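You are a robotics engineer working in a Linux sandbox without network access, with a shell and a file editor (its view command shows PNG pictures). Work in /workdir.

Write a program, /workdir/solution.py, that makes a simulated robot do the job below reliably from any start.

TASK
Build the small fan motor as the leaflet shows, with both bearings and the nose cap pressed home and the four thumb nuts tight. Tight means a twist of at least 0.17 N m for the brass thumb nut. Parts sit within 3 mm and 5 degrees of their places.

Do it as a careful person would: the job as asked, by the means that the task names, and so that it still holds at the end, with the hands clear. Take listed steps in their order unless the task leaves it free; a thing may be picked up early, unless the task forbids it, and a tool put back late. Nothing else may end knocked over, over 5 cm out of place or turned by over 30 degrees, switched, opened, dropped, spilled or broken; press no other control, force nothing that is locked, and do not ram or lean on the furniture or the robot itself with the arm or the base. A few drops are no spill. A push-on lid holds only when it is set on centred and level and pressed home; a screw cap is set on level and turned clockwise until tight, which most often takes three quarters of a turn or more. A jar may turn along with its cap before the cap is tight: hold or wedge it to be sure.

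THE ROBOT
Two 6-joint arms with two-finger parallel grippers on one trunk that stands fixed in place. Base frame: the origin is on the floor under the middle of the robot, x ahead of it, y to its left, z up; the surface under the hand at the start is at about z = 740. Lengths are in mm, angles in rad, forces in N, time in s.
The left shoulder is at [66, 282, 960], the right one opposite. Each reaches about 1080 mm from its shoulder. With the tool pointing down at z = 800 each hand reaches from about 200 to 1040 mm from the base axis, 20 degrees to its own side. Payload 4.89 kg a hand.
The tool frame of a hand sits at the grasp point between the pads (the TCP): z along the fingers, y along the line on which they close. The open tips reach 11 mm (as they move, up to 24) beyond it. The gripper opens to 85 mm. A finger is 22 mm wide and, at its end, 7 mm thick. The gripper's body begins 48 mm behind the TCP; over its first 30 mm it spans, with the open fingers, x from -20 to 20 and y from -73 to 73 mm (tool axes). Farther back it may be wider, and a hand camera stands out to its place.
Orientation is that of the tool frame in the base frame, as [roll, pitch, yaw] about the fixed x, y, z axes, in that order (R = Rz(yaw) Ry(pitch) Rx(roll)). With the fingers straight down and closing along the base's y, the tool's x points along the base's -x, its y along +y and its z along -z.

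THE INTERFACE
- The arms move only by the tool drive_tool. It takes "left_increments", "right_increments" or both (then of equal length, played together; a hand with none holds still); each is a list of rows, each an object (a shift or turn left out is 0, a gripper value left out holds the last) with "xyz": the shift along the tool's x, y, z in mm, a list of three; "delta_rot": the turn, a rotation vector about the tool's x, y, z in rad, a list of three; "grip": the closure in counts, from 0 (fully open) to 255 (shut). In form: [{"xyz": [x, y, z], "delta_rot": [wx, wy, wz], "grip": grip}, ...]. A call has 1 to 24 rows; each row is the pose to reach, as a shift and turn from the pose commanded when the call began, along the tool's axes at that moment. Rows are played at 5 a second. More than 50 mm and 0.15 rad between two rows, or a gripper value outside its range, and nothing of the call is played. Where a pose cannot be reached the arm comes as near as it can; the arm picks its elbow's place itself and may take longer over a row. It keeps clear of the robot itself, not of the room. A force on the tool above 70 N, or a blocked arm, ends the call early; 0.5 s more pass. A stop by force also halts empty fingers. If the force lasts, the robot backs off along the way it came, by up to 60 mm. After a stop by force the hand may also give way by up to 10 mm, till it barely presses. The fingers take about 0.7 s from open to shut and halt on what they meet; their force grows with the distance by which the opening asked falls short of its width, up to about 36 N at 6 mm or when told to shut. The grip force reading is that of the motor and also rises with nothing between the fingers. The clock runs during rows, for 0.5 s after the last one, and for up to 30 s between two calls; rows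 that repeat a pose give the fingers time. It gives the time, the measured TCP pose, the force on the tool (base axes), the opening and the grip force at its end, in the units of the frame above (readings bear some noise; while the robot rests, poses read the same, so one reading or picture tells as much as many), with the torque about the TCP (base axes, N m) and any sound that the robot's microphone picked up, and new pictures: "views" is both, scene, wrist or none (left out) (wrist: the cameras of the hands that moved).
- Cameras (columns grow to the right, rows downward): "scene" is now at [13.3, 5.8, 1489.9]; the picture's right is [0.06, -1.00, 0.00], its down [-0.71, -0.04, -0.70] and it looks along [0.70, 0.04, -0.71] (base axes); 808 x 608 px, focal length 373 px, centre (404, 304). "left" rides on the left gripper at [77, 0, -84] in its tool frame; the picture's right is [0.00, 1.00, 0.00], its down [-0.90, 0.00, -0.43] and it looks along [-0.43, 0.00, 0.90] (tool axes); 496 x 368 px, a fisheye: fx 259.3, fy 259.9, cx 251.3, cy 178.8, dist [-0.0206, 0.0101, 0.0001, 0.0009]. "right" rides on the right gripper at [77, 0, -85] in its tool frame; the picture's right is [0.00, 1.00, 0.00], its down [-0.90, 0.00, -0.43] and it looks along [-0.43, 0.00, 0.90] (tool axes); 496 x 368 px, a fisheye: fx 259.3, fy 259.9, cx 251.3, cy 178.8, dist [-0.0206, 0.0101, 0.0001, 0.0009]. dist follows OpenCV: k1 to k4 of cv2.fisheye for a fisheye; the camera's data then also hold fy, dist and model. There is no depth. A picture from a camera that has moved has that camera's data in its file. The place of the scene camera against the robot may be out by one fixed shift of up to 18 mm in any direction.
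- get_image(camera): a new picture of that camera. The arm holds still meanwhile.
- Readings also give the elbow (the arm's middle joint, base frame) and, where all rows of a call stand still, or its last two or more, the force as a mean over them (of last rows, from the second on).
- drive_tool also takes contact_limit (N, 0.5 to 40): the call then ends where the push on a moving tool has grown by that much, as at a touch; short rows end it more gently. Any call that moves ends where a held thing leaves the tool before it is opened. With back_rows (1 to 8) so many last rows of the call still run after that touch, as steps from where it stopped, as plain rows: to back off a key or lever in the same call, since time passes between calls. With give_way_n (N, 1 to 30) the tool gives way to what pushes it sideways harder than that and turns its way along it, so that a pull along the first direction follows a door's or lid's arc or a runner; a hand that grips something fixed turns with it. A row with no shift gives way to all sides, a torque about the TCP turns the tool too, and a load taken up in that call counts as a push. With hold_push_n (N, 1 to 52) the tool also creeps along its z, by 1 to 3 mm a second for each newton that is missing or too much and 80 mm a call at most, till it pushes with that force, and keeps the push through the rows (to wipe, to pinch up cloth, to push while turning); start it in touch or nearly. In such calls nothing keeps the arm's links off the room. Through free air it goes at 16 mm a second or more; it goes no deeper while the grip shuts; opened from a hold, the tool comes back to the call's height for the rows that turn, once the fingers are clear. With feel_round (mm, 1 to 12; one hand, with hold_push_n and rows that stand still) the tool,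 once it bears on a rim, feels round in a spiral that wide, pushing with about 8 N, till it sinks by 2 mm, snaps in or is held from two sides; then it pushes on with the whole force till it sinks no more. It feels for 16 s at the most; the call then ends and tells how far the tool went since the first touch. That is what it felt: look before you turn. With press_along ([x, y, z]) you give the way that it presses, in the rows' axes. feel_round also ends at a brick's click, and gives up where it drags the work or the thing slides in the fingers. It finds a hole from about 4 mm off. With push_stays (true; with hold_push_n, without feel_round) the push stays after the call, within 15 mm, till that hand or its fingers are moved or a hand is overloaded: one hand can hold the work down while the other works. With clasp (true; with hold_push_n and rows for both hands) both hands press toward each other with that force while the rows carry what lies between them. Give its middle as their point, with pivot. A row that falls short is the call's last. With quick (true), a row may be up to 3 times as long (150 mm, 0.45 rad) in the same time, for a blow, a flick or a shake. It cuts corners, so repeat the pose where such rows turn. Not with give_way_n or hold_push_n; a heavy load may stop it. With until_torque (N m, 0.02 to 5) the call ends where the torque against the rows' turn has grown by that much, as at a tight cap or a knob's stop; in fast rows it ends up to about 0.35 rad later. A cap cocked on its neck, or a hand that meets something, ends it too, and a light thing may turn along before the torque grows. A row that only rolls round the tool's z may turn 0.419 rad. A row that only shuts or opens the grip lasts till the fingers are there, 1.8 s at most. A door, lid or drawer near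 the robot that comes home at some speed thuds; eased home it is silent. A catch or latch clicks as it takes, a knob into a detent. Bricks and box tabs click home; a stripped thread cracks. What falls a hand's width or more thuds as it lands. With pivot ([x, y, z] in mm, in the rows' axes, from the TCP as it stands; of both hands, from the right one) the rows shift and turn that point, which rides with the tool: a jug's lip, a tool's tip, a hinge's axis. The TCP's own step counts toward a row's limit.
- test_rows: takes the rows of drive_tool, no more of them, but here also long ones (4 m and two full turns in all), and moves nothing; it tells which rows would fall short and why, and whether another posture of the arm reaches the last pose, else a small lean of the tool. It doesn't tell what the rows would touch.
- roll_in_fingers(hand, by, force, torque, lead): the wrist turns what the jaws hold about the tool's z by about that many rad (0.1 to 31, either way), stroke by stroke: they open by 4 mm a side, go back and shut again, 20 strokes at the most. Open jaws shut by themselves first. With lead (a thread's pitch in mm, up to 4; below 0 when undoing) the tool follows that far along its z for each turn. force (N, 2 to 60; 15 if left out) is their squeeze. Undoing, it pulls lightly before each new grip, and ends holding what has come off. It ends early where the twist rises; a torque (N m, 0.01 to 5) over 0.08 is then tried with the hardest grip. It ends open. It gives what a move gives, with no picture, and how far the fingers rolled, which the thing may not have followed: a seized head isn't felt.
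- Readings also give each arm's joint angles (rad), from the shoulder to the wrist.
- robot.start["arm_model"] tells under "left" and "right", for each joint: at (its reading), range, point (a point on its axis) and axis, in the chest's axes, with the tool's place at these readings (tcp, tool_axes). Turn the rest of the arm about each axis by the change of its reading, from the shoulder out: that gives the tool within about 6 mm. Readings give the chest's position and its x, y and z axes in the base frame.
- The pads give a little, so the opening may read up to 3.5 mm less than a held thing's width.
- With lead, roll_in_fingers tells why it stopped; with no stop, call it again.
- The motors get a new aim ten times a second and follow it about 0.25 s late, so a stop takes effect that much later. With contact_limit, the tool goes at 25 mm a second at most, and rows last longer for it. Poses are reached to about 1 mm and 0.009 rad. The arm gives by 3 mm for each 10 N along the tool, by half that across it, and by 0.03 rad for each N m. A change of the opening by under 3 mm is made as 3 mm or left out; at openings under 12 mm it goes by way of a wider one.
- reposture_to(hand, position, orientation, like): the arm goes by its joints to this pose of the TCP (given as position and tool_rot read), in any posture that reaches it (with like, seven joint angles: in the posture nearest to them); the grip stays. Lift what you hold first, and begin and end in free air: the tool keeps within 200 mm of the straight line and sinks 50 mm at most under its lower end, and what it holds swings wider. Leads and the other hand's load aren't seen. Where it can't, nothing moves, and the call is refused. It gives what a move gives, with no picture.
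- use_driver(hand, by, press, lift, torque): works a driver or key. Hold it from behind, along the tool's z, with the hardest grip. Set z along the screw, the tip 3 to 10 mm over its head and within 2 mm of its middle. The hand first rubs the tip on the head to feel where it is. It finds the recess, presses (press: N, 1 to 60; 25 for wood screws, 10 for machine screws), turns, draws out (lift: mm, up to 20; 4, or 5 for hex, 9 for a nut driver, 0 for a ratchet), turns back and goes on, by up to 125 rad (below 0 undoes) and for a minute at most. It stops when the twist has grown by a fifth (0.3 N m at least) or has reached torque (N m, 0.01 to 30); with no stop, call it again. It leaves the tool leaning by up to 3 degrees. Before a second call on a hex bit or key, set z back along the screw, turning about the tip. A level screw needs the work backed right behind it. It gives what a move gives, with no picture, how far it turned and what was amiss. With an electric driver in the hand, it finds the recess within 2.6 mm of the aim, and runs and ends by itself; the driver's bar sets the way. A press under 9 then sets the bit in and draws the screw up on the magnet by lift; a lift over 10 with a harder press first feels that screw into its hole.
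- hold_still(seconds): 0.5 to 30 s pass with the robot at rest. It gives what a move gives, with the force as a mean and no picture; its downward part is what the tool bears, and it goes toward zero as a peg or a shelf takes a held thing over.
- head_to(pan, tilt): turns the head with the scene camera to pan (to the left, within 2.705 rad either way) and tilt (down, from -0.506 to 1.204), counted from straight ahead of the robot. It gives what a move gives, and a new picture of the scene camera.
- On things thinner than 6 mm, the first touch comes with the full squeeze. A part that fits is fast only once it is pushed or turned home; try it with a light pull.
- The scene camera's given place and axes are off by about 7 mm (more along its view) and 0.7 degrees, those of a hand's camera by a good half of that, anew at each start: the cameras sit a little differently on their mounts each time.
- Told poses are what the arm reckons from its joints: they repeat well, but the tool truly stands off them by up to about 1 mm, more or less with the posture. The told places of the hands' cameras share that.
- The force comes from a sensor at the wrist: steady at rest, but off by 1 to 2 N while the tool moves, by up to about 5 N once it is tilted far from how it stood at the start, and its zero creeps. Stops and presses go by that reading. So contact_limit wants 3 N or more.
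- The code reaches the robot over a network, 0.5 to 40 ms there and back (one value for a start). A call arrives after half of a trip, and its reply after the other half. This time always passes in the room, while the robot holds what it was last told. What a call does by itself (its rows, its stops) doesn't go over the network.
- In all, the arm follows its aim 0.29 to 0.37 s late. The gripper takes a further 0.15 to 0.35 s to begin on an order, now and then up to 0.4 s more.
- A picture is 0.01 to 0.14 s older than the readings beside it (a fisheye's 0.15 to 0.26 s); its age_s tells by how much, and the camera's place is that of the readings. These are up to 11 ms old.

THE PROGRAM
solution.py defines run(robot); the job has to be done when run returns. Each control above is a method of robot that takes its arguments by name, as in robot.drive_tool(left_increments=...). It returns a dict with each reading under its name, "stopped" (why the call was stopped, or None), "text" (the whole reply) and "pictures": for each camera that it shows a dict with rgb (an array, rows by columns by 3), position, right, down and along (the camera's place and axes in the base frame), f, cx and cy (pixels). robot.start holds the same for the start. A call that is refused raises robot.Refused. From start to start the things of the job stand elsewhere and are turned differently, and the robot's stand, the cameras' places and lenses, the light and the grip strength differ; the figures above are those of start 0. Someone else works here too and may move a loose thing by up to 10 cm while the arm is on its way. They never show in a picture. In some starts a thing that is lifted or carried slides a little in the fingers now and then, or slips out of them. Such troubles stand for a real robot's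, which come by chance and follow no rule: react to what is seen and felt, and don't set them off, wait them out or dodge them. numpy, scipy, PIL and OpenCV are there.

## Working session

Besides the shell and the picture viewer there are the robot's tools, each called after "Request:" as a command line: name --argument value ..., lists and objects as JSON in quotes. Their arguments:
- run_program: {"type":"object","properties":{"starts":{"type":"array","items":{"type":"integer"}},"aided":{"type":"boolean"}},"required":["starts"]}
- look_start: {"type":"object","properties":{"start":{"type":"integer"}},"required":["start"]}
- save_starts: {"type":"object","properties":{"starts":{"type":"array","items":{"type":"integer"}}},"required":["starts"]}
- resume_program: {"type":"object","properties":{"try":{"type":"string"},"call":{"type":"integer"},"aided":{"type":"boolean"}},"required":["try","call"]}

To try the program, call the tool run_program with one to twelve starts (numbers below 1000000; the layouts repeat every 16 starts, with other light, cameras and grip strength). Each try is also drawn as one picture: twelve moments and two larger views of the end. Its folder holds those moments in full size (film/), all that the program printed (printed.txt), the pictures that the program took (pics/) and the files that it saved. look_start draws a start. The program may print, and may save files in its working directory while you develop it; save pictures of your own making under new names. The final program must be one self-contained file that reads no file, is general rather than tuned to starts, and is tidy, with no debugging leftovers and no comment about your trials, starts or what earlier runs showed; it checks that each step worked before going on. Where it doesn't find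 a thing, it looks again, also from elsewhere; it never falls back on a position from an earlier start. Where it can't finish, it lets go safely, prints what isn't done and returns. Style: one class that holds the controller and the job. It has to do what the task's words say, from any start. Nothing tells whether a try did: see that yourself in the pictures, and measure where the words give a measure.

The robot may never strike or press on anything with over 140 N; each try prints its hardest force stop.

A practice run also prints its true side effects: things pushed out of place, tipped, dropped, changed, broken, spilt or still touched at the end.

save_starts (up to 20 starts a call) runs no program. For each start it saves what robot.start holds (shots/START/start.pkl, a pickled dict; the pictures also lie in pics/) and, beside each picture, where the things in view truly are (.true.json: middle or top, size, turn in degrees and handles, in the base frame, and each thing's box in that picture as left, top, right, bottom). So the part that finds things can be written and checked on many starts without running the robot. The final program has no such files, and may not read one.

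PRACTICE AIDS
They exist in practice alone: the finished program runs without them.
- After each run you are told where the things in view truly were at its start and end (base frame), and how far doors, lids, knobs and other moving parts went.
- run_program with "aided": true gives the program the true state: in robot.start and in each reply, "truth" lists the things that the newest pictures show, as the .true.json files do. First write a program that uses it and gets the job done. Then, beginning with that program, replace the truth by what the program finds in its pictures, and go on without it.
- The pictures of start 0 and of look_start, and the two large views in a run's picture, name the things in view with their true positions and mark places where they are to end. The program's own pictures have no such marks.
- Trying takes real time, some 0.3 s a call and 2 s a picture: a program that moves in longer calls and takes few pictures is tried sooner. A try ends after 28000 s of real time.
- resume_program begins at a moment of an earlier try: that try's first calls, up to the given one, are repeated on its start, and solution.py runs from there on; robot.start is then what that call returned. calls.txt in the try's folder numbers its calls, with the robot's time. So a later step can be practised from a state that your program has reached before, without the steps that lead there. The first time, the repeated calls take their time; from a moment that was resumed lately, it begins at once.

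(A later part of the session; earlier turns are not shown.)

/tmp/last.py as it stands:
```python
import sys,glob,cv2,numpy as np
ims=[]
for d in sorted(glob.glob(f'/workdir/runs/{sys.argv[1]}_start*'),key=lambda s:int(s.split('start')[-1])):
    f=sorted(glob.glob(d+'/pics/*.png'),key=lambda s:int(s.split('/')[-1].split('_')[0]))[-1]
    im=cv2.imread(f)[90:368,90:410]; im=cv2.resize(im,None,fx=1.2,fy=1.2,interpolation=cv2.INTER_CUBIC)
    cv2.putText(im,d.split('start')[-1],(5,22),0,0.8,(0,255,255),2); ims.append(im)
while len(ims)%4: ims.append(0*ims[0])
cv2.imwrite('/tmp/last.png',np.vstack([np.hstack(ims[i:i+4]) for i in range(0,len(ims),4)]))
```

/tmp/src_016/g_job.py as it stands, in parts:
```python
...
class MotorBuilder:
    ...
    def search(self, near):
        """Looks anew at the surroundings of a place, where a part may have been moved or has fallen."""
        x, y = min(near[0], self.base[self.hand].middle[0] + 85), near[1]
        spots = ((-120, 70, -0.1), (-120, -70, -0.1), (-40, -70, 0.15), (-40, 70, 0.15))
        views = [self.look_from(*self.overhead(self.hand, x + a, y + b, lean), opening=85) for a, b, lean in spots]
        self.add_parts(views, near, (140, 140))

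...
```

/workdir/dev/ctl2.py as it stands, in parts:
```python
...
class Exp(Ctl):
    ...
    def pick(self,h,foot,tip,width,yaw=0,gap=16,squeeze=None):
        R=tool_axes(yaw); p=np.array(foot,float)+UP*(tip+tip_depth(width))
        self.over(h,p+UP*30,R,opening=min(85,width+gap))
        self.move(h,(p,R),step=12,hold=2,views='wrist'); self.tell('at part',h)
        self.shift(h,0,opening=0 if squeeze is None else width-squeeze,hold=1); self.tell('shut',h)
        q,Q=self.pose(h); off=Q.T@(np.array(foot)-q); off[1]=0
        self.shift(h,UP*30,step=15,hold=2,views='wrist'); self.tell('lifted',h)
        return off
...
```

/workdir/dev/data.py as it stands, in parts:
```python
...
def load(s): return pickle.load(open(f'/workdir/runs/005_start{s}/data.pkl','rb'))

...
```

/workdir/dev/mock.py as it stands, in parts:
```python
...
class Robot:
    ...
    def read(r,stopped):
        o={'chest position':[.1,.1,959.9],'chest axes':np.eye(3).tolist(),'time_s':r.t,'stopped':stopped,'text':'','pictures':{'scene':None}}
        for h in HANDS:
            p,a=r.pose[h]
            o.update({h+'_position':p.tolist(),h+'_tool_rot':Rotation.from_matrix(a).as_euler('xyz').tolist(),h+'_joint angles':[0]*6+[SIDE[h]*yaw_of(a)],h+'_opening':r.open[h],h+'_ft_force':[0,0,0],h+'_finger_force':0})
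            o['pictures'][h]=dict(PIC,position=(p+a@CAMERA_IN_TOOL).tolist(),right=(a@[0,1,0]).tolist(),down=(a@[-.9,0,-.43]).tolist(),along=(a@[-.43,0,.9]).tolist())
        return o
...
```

View /tmp/last.png

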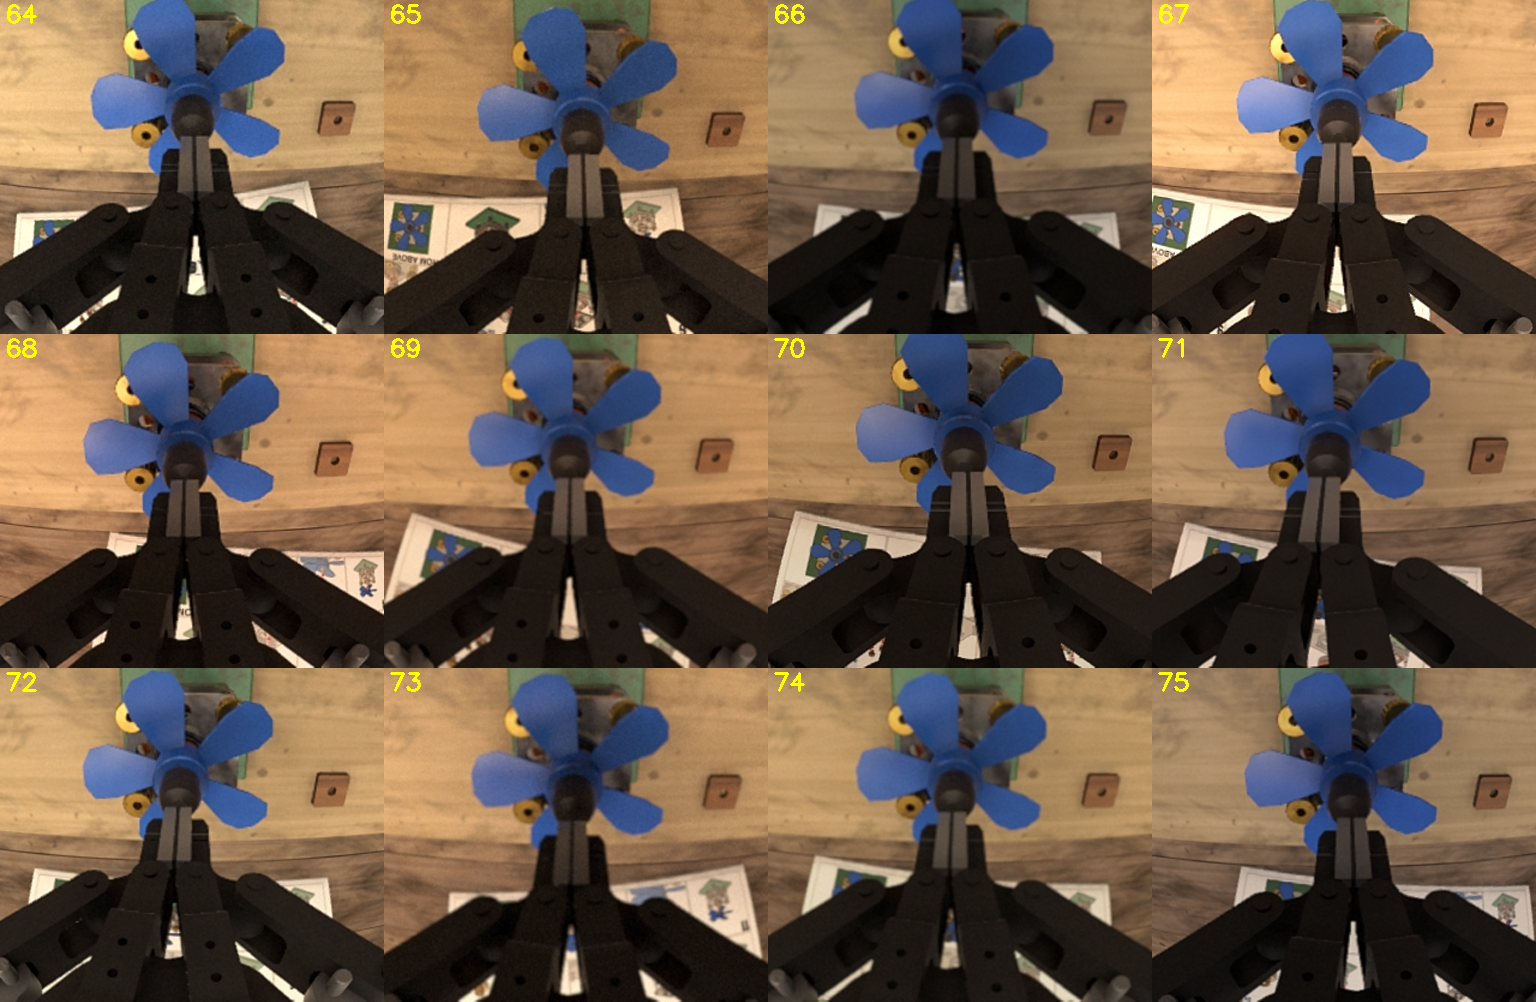

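```bash
cd /workdir; cat > /tmp/seq.py <<'EOF'
import sys,glob,json,numpy as np
for d in sorted(glob.glob(f'/workdir/runs/{sys.argv[1]}_start*'),key=lambda s:int(s.split('start')[-1])):
    fs=sorted(glob.glob(d+'/pics/*t.json'),key=lambda s:int(s.split('/')[-1].split('_')[0]))
    P=[(f.split('/')[-1][:-5],json.load(open(f))) for f in fs]
    high=[abs(p['position'][2]-1015)<1.6 and abs(p['right'][1]-1)<0.002 and min(abs(p['along'][0]-np.sin(0.447+l)) for l in(-0.15,-0.1,0.1,0.15,0.2,0.19,0.23,0.27,0.31,0.35))<0.02 for _,p in P]
    runs=[];i=0
    while i<len(P):
        if high[i]:
            j=i
            while j<len(P) and high[j]: j+=1
            if j-i>=3: runs.append((P[i][0],j-i))
            i=j
        else: i+=1
    print(d[-2:],len(P),runs)
EOF
python3 /tmp/seq.py 016; echo; for s in 48 51 52; do python3 - <<EOF
import re
L=open('/workdir/runs/015_start$s/log.txt').read().splitlines()
print($s,[l.split(' ',4)[1]+' '+l.split('SETBACK')[1][:40] for l in L if 'SETBACK' in l])
EOF
done; python3 /tmp/seq.py 015 | head -3; cat runs/01[45]_*/log.txt | grep SOUND | cut -d' ' -f6- | cut -c1-80 | sort | uniq -c | sort -rn | head
```

```text
64 187 [('029_right', 23), ('082_left', 4)]
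65 166 [('028_right', 24), ('178_left', 4), ('197_right', 4)]
66 155 [('029_right', 24)]
67 166 [('028_right', 24)]
68 173 [('028_right', 4), ('032_right', 10), ('042_right', 4)]
69 155 [('029_right', 24)]
70 140 [('028_right', 24)]
71 172 [('029_right', 24), ('083_left', 4)]
72 157 [('029_right', 24), ('306_right', 4)]
73 192 [('029_right', 19), ('042_right', 4), ('187_right', 4), ('679_right', 20)]
74 171 [('029_right', 24), ('556_right', 4)]
75 155 [('028_right', 24)]

48 ['v96  the long spacer slipped out of the fing', 'v103  the long spacer slipped out of the fing', 'v110  the long spacer slipped out of the fing']
51 ['v45  the bearing is not where it was', 'v63  the short spacer slipped out of the fin']
52 ['v59  the short spacer slipped out of the fin', 'v66  the short spacer slipped out of the fin', 'v88  the stator slipped out of the fingers']
48 214 [('029_right', 23), ('291_right', 3), ('308_right', 4), ('324_right', 4)]
51 179 [('028_right', 24), ('051_left', 4), ('144_left', 4)]
52 189 [('028_right', 9), ('034_left', 6), ('041_right', 4), ('161_left', 4), ('182_right', 4), ('268_right', 3)]
     67 snap
     10 thud
```

```bash
cd /workdir; cat > /tmp/before.py <<'EOF'
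import sys,glob,cv2,numpy as np,json
ev=[(64,82),(65,178),(65,197),(71,83),(72,306),(73,187),(74,556),(73,679)]
rows=[]
for s,n in ev:
    fs=sorted(glob.glob(f'/workdir/runs/016_start{s}/pics/*.png'),key=lambda s:int(s.split('/')[-1].split('_')[0]))
    ns=[int(f.split('/')[-1].split('_')[0]) for f in fs]; i=ns.index(n)
    row=[]
    for k in (i-3,i-2,i-1,i,i+4):
        im=cv2.resize(cv2.imread(fs[k]),(300,222),interpolation=cv2.INTER_AREA); cv2.putText(im,f'{s}:{ns[k]}',(5,18),0,0.6,(0,255,255),2); row.append(im)
    rows.append(np.hstack(row))
cv2.imwrite('/tmp/b1.png',np.vstack(rows[:4])); cv2.imwrite('/tmp/b2.png',np.vstack(rows[4:]))
EOF
python3 /tmp/before.py
```

```text
(no output)
```

View /tmp/b1.png

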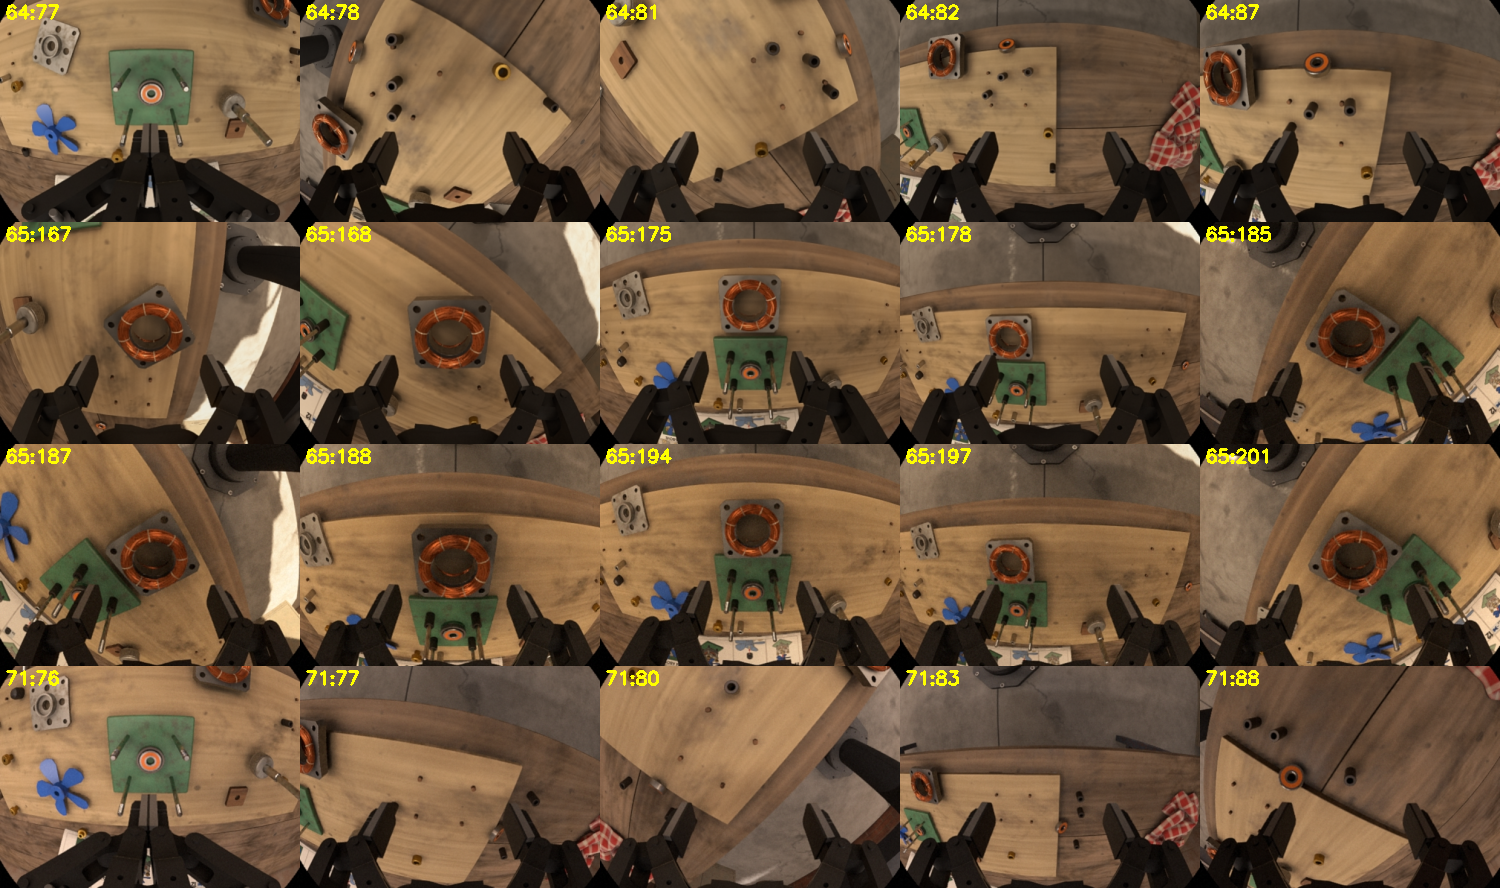

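View /tmp/b2.png

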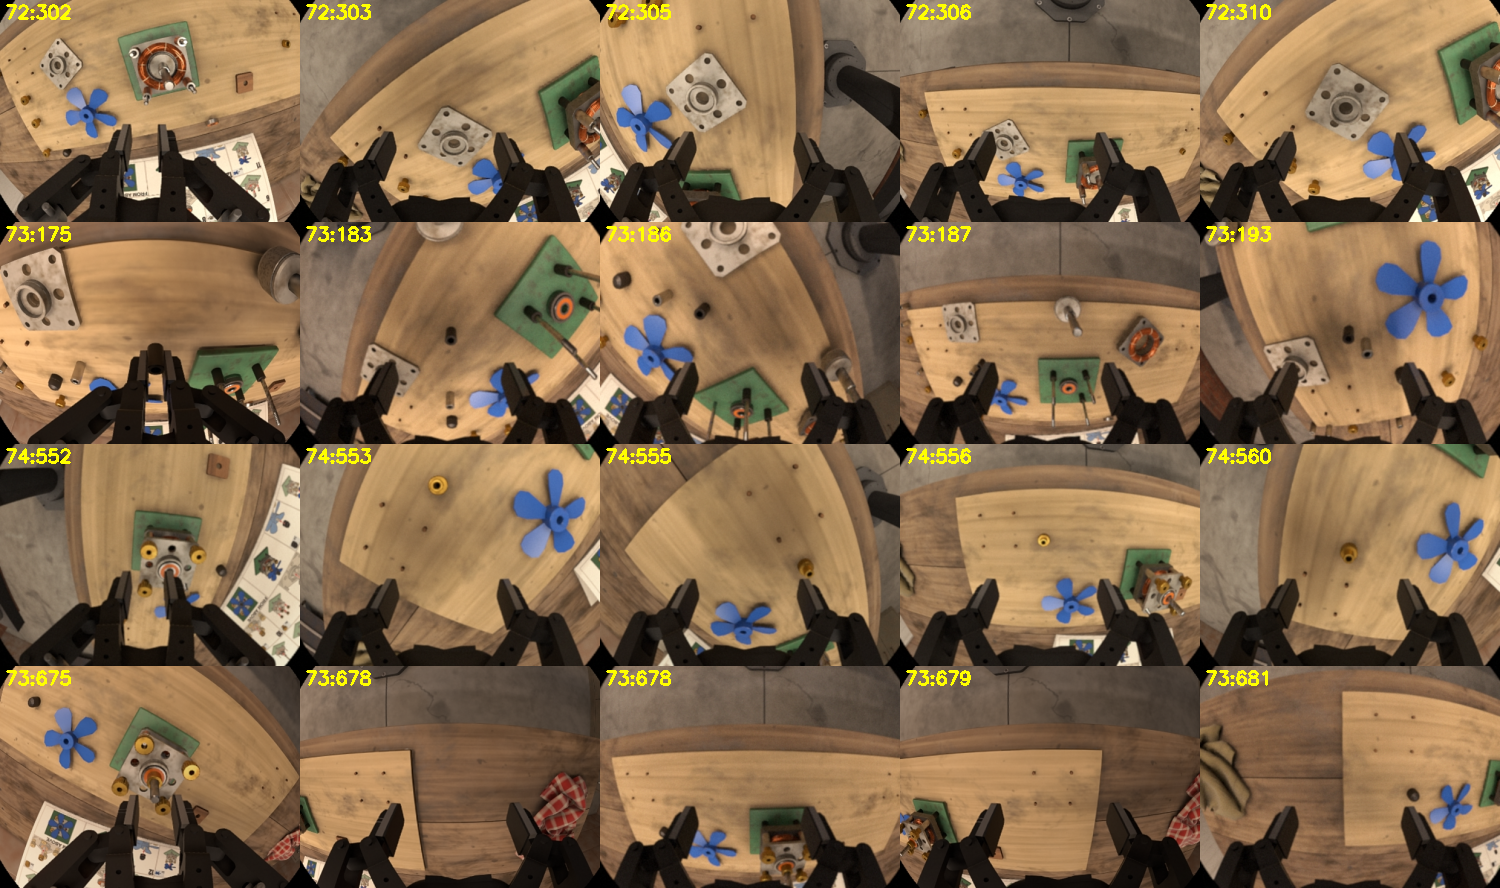

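```bash
cd /workdir; cat > /tmp/slips.py <<'EOF'
import glob,re,numpy as np
def vec(s): return np.array([float(x) for x in re.findall(r'-?\d+\.?\d*',s)])
for d in sorted(glob.glob('/workdir/runs/01[345]_start*')):
    try: L=open(d+'/log.txt').read().splitlines()
    except: continue
    base=None
    for i,l in enumerate(L):
        if 'calibrate left' in l: base=vec(re.search(r'\[(.*?)\]',l)[1])
        if ' at part ' in l: pick=vec(re.search(r'\[(.*?)\]',l)[1]); tp=float(l.split()[2][1:])
        if 'SETBACK' in l and 'slipped' in l and 'DELIB' not in ' '.join(L[i-3:i]):
            st=[m for m in L[max(i-3,0):i] if 'STOP' in m]
            t=float(l.split()[2][1:])
            if st:
                p=vec(re.search(r'\[(.*?)\]',st[-1])[1])
                print(d[-11:],l.split('SETBACK the')[1].split('slipped')[0].ljust(15),'dt %3.0f'%(t-tp),'from pick %3.0f'%np.linalg.norm((p-pick)[:2]),'z %3.0f'%(p[2]-pick[2]),'to base %3.0f'%np.linalg.norm((p-base)[:2]),'total %3.0f'%np.linalg.norm((pick-base)[:2]))
            else: print(d[-11:],l.split('SETBACK the')[1].split('slipped')[0].ljust(15),'dt %3.0f'%(t-tp),'no stop')
EOF
python3 /tmp/slips.py
```

```text
013_start35  bearing        dt   4 from pick   9 z  42 to base 314 total 308
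013_start35  nut            dt  10 from pick 465 z 196 to base 123 total 401
013_start40  short spacer   dt   8 from pick 318 z 167 to base  88 total 398
013_start40  plate          dt   5 from pick  49 z 182 to base 149 total 198
013_start41  short spacer   dt   6 from pick 113 z 166 to base 272 total 384
013_start41  short spacer   dt   6 from pick 163 z 166 to base  43 total 124
013_start43  nut            dt   6 from pick  19 z 181 to base 184 total 200
013_start45  short spacer   dt   6 from pick 162 z 166 to base 155 total 314
013_start45  collar         dt   8 from pick 293 z 195 to base 113 total 406
013_start47  short spacer   dt   3 from pick   1 z  49 to base 241 total 241
013_start47  long spacer    dt   8 from pick 365 z 194 to base  56 total 412
013_start47  bearing        dt   5 from pick   4 z 178 to base 194 total 192
013_start47  cap            dt  10 from pick 359 z 152 to base 135 total 307
014_start35  short spacer   dt  10 from pick 244 z  68 to base 174 total 417
014_start35  long spacer    dt  12 from pick 382 z 191 to base  44 total 418
014_start38  short spacer   dt  12 from pick 343 z 136 to base  65 total 406
014_start38  long spacer    dt   3 from pick   0 z  50 to base 197 total 197
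014_start40  short spacer   dt   6 from pick  63 z  54 to base 157 total 218
014_start40  short spacer   dt   7 from pick  89 z  55 to base 136 total 226
014_start40  short spacer   dt   8 from pick  81 z 136 to base  81 total 161
014_start41  long spacer    dt  11 from pick 288 z  62 to base 147 total 431
014_start41  long spacer    dt   6 from pick  40 z 109 to base 114 total 154
014_start43  nut            dt   6 from pick  24 z  69 to base 426 total 449
014_start47  long spacer    dt   7 from pick 124 z  69 to base 194 total 315
015_start48  long spacer    dt   9 from pick 204 z 151 to base  80 total 195
015_start48  long spacer    dt   4 from pick   0 z  50 to base  78 total  77
015_start48  long spacer    dt   4 from pick   0 z  50 to base  77 total  77
015_start51  short spacer   dt   6 from pick  50 z  70 to base 390 total 417
015_start52  short spacer   dt  13 from pick 318 z  48 to base 135 total 381
015_start52  short spacer   dt   7 from pick  55 z 112 to base  95 total 134
015_start52  stator         dt   7 from pick 104 z  94 to base 135 total 239
015_start53  short spacer   dt  15 from pick 380 z  89 to base  96 total 333
015_start53  bearing        dt  13 from pick 263 z 180 to base   1 total 263
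015_start53  nut            dt   3 from pick   0 z  50 to base 377 total 376
015_start56  stator         dt   4 from pick   1 z  37 to base 147 total 148
015_start56  stator         dt  19 from pick 184 z  45 to base 180 total 147
015_start56  long spacer    dt   7 from pick  49 z  57 to base 210 total 259
015_start56  long spacer    dt   6 from pick  24 z  69 to base 391 total 411
015_start56  plate          dt   6 from pick  51 z  38 to base 174 total 199
015_start56  plate          dt  12 from pick 186 z 162 to base   1 total 187
015_start56  bearing        dt   6 from pick  37 z  77 to base 122 total 147
015_start56  nut            dt   6 from pick  72 z  70 to base 352 total 423
015_start56  collar         dt  11 from pick 209 z 162 to base  77 total 287
015_start58  nut            dt   6 from pick  47 z  59 to base 236 total 279
015_start59  plate          dt  11 from pick 178 z 119 to base 100 total 219
015_start60  bearing        dt   3 from pick   0 z  48 to base 329 total 329
015_start60  long spacer    dt   6 from pick  10 z  71 to base 424 total 430
015_start60  nut            dt   7 from pick 105 z  58 to base 179 total 270
015_start60  nut            dt   7 from pick  91 z 129 to base 120 total 176
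```

```bash
cd /workdir; grep -n -B6 -A12 "bearing slipped" runs/015_start53/log.txt | cut -c1-190; echo; grep -n -B5 -A8 "plate slipped" runs/015_start56/log.txt | tail -16 | cut -c1-190
```

```text
258-c315 v119 t995 r2489 examine bearing [842.7 106.8 756.5] tilt 180 m 0.79 [true [-0.7  0.2 -0.5] t0] [0.09 0.15 0.  ] (0.77 0.69 0.70)
259-c315 v119 t995 r2491 plan left True [842.72 106.75 779.16] -0.00 -0.00 48 (20.00 4.23 0.91 0) 6.19
260-c317 v119 t1000 r2497 at part bearing [842.7 106.8 756.5] tilt 180 m 0.79 [true [-0.7  0.2 -0.5] t0] [-0.02  0.45  0.64]
261-c318 v119 t1002 r2504 held name=bearing middle=[-0.09 -0.   23.3 ] axes=[[-1.  0.  0.]| [ 0.  1.  0.]| [-0.  0. -1.]] width=30 lean=-0.00 twist=0.00 28.90 34.50
262-c319 v119 t1004 r2510 fly [812. 812. 812. 812. 812. 894. 936.] 21 ([790. 107.] [715.  81.] [ 710. -121.] [ 710. -121.])
263-c321 v119 t1013 r2531 STOP stopped in row 19 (left hand): the held thing left the tool; the commanded pose is now the measured one [ 710.1 -119.8  936.8] (-0.40 1.20 -0.20) 0.00
264:c321 v119 t1013 r2531 SETBACK the bearing slipped out of the fingers
265-c321 v119 t1013 r2531 === STEP 12 bearing
266-c327 v123 t1026 r2557 found bearing [707.6 -83.  841. ] tilt 6 m 0.80 [true [-0.6  0.  -1. ] t0]
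267-c332 v126 t1069 r2635 examine bearing [707.9 -83.4 841.2] tilt 0 m 0.79 [true [-0.9  0.4 -1.2] t0] [ 0.31 -0.39  0.16] (0.75 0.71 0.68)
268-c332 v126 t1069 r2653 plan right True [707.93 -83.39 863.86] 1.05 -0.00 39 (1.54 4.23 1.36 0) 47.05
269-c339 v129 t1111 r2708 examine bearing [706.4 -82.2 841.2] tilt 0 m 0.80 [true [ 0.6 -0.8 -1.2] t0] [-1.54  1.18 -0.  ] (0.75 0.71 0.73)
270-c339 v129 t1111 r2716 plan right True [706.39 -82.21 863.86] 1.05 -0.00 39 (1.79 4.23 1.37 0) 46.10
271-c341 v129 t1122 r2728 at part bearing [706.4 -82.2 841.2] tilt 0 m 0.80 [true [ 0.6 -0.8 -1.2] t0] [-0.39 -0.39 -0.16]
272-c342 v129 t1124 r2737 held name=bearing middle=[-0.57  0.   22.7 ] axes=[[-1.  0.  0.]| [ 0.  1.  0.]| [-0.  0. -1.]] width=30 lean=-0.00 twist=0.00 29.70 34.90
273-c343 v129 t1126 r2742 fly [936. 936. 936. 936. 936. 936. 936. 936. 936. 936.] 10 ([706. -82.] [ 708. -120.] [ 708. -120.])
274-c344 v130 t1131 r2751 carried bearing [ 708.8 -119.9  912.5] tilt 0 m 0.00 [true [ 0.2 -0.1 -0.5] t0]
275-c344 v130 t1131 r2751 hold bearing [-0.08  0.    0.61] 0.01 0.68
276-c344 v130 t1131 r2751 base [0.13 0.22 0.  ] 0.95 0.74

292-c355 v141 t1091 r2790 plan right True [ 547.49 -169.73  765.88] 0.34 -0.00 85 (20.00 4.11 2.02 0) 5.78
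293-c356 v142 t1096 r2798 examine plate [ 547.5 -169.7  760.9] tilt 0 m 0.78 [true [-0.5  0.7  0.1] t0] [ 0.   -0.01 -0.  ] (0.74 0.74 0.71)
294-c356 v142 t1096 r2798 plan right True [ 547.49 -169.74  765.88] 0.34 -0.00 85 (20.00 4.11 2.02 0) 5.78
295-c358 v142 t1101 r2804 at part plate [ 547.5 -169.7  760.9] tilt 0 m 0.78 [true [-0.5  0.7  0.1] t0] [-0.09  0.04  0.22]
296-c359 v142 t1103 r2811 held name=plate middle=[-0.08 -0.    5.35] axes=[[-1.  0.  0.]| [ 0.  1.  0.]| [-0.  0. -1.]] width=80 lean=-0.00 twist=0.00 79.90 28.70
297-c360 v142 t1105 r2815 fly [798. 798. 798. 798. 880. 923. 923.] 19 ([ 547. -170.] [515. -96.] [540. -21.] [660. -21.] [660. -21.])
298-c362 v142 t1113 r2833 STOP stopped in row 17 (right hand): the held thing left the tool; the commanded pose is now the measured one [659.6 -20.7 923.1] (0.80 -0.30 -1.10) 42.00
299:c362 v142 t1113 r2833 SETBACK the plate slipped out of the fingers
300-c362 v142 t1113 r2833 === STEP 11 plate
301-c368 v146 t1126 r2854 found plate [575.4  13.1 768.8] tilt 11 m 0.84 [true [-0.4  0.9 -0.8] t11]
302-c376 v149 t1163 r2912 examine plate [577.4  12.4 760.9] tilt 0 m 0.34 [true [-2.4  1.6  7.1] t11] [ 2.01 -0.67 -7.94] (0.40 0.14 0.42)
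303-c376 v149 t1163 r2913 plan left True [577.4   12.41 765.88] -0.06 0.00 85 (9.06 4.11 1.68 0) 8.51
304-c377 v150 t1167 r2920 examine plate [577.3  12.8 760.9] tilt 0 m 0.35 [true [-2.3  1.2  7.1] t11] [-0.06  0.41 -0.  ] (0.39 0.14 0.42 0.35)
305-c377 v150 t1167 r2921 plan left True [577.34  12.83 765.88] -0.06 0.00 85 (9.15 4.11 1.68 0) 8.50
306-c379 v150 t1172 r2931 STOP stopped in row 12 (left hand): the force on the tool changed by as much as was asked; the commanded pose now l [577.5  12.8 767.4] (-0.30 0.00 0.70) 85.30
307-c379 v150 t1172 r2931 at part plate [577.3  12.8 760.9] tilt 0 m 0.35 [true [-2.3  1.2  7.1] t11] [ 0.16 -0.03  1.52]
```

```bash
cd /workdir; cat > /tmp/slips2.py <<'EOF'
import glob,re,numpy as np
def vec(s): return np.array([float(x) for x in re.findall(r'-?\d+\.?\d*',s)])
for d in sorted(glob.glob('/workdir/runs/01[45]_start*')):
    L=open(d+'/log.txt').read().splitlines()
    for i,l in enumerate(L):
        if 'calibrate left' in l: base=vec(re.search(r'\[(.*?)\]',l)[1])
        if 'SETBACK' in l and 'slipped' in l and 'DELIB' not in ' '.join(L[i-3:i]):
            name=l.split('SETBACK the ')[1].split(' slipped')[0]
            st=[m for m in L[max(i-3,0):i] if 'STOP' in m]; p=vec(re.search(r'\[(.*?)\]',st[-1])[1])
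            f=[m for m in L[i:i+9] if 'found '+name in m]
            f=max(f,key=lambda m:float(re.search(r' m ([-\d.]+)',m)[1])) if f else None
            q=vec(re.search(r'\[(.*?)\]',f)[1]) if f else None
            print(d[-11:],name.ljust(13),'stop',(p-base)[:2].round(),int(p[2]),'land',None if q is None else ((q-base)[:2].round(),int(q[2]),re.search(r'tilt \d+',f)[0]))
EOF
python3 /tmp/slips2.py | sed 's/array//'
```

```text
014_start35 short spacer  stop [-61. 163.] 819 land (([-67., 187.]), 763, 'tilt 0')
014_start35 long spacer   stop [-23. -37.] 945 land (([-20., -56.]), 776, 'tilt 0')
014_start38 short spacer  stop [-37.  53.] 898 land (([-44.,  73.]), 763, 'tilt 0')
014_start38 long spacer   stop [ 132. -147.] 815 land (([ 132., -146.]), 766, 'tilt 0')
014_start40 short spacer  stop [-66. 142.] 817 land (([-82., 160.]), 763, 'tilt 0')
014_start40 short spacer  stop [-46. 129.] 817 land (([-56., 151.]), 763, 'tilt 0')
014_start40 short spacer  stop [-21.  78.] 898 land (([-21.,  77.]), 763, 'tilt 0')
014_start41 long spacer   stop [ -85. -120.] 815 land (([ -89., -127.]), 766, 'tilt 0')
014_start41 long spacer   stop [-64. -95.] 875 land (([ -71., -121.]), 758, 'tilt 90')
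014_start43 nut           stop [-153. -397.] 821 land (([-147., -431.]), 750, 'tilt 90')
014_start47 long spacer   stop [ -93. -170.] 822 land (([ 244., -110.]), 746, 'tilt 90')
015_start48 long spacer   stop [ 30. -75.] 905 land (([ 12., -77.]), 766, 'tilt 0')
015_start48 long spacer   stop [ 11. -77.] 815 land (([  9., -77.]), 766, 'tilt 0')
015_start48 long spacer   stop [  8. -77.] 816 land (([ 30., -77.]), 758, 'tilt 90')
015_start51 short spacer  stop [-69. 384.] 821 land (([-79., 388.]), 763, 'tilt 0')
015_start52 short spacer  stop [-101.   90.] 811 land (([-101.,   89.]), 763, 'tilt 0')
015_start52 short spacer  stop [-45.  83.] 874 land (([-63.,  84.]), 763, 'tilt 0')
015_start52 stator        stop [-17. 134.] 865 land (([-18., 153.]), 770, 'tilt 0')
015_start53 short spacer  stop [-96.  -5.] 852 land (([-95.,  16.]), 763, 'tilt 0')
015_start53 bearing       stop [-0.  1.] 936 land (([-3., 37.]), 841, 'tilt 6')
015_start53 nut           stop [  96. -364.] 814 land (([  97., -364.]), 764, 'tilt 0')
015_start56 stator        stop [-145.  -23.] 807 land (([-145.,  -24.]), 770, 'tilt 0')
015_start56 stator        stop [-95. 153.] 815 land (([-112.,  135.]), 770, 'tilt 0')
015_start56 long spacer   stop [ -27. -208.] 822 land (([ -31., -225.]), 766, 'tilt 0')
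015_start56 long spacer   stop [  56. -387.] 823 land (([  49., -404.]), 751, 'tilt 117')
015_start56 plate         stop [-124. -122.] 798 land (([-113., -149.]), 760, 'tilt 0')
015_start56 plate         stop [-1. -0.] 923 land (([-85.,  34.]), 768, 'tilt 11')
015_start56 bearing       stop [-50. 112.] 833 land (([-65., 112.]), 756, 'tilt 0')
015_start56 nut           stop [-102. -337.] 822 land (([-104., -353.]), 764, 'tilt 0')
015_start56 collar        stop [ 1. 77.] 920 land (([ 1., 87.]), 759, 'tilt 180')
015_start58 nut           stop [ -40. -233.] 822 land (([ -34., -254.]), 764, 'tilt 0')
015_start59 plate         stop [-100.   -0.] 879 land (([-121.,   -1.]), 760, 'tilt 0')
015_start60 bearing       stop [ 57. 324.] 804 land (([ 57., 325.]), 756, 'tilt 0')
015_start60 long spacer   stop [-142. -399.] 817 land (([-154., -425.]), 746, 'tilt 90')
015_start60 nut           stop [ -41. -174.] 821 land (([ -29., -201.]), 764, 'tilt 0')
015_start60 nut           stop [-90. -79.] 881 land (([-95., -86.]), 762, 'tilt 90')
```

```bash
cd /workdir; cmp solution.py /tmp/solution_016.py && echo same; cp /tmp/solution_016.py dev/solution_016.py; cp /tmp/last.py /tmp/seq.py /tmp/before.py dev/
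```

```text
same
```

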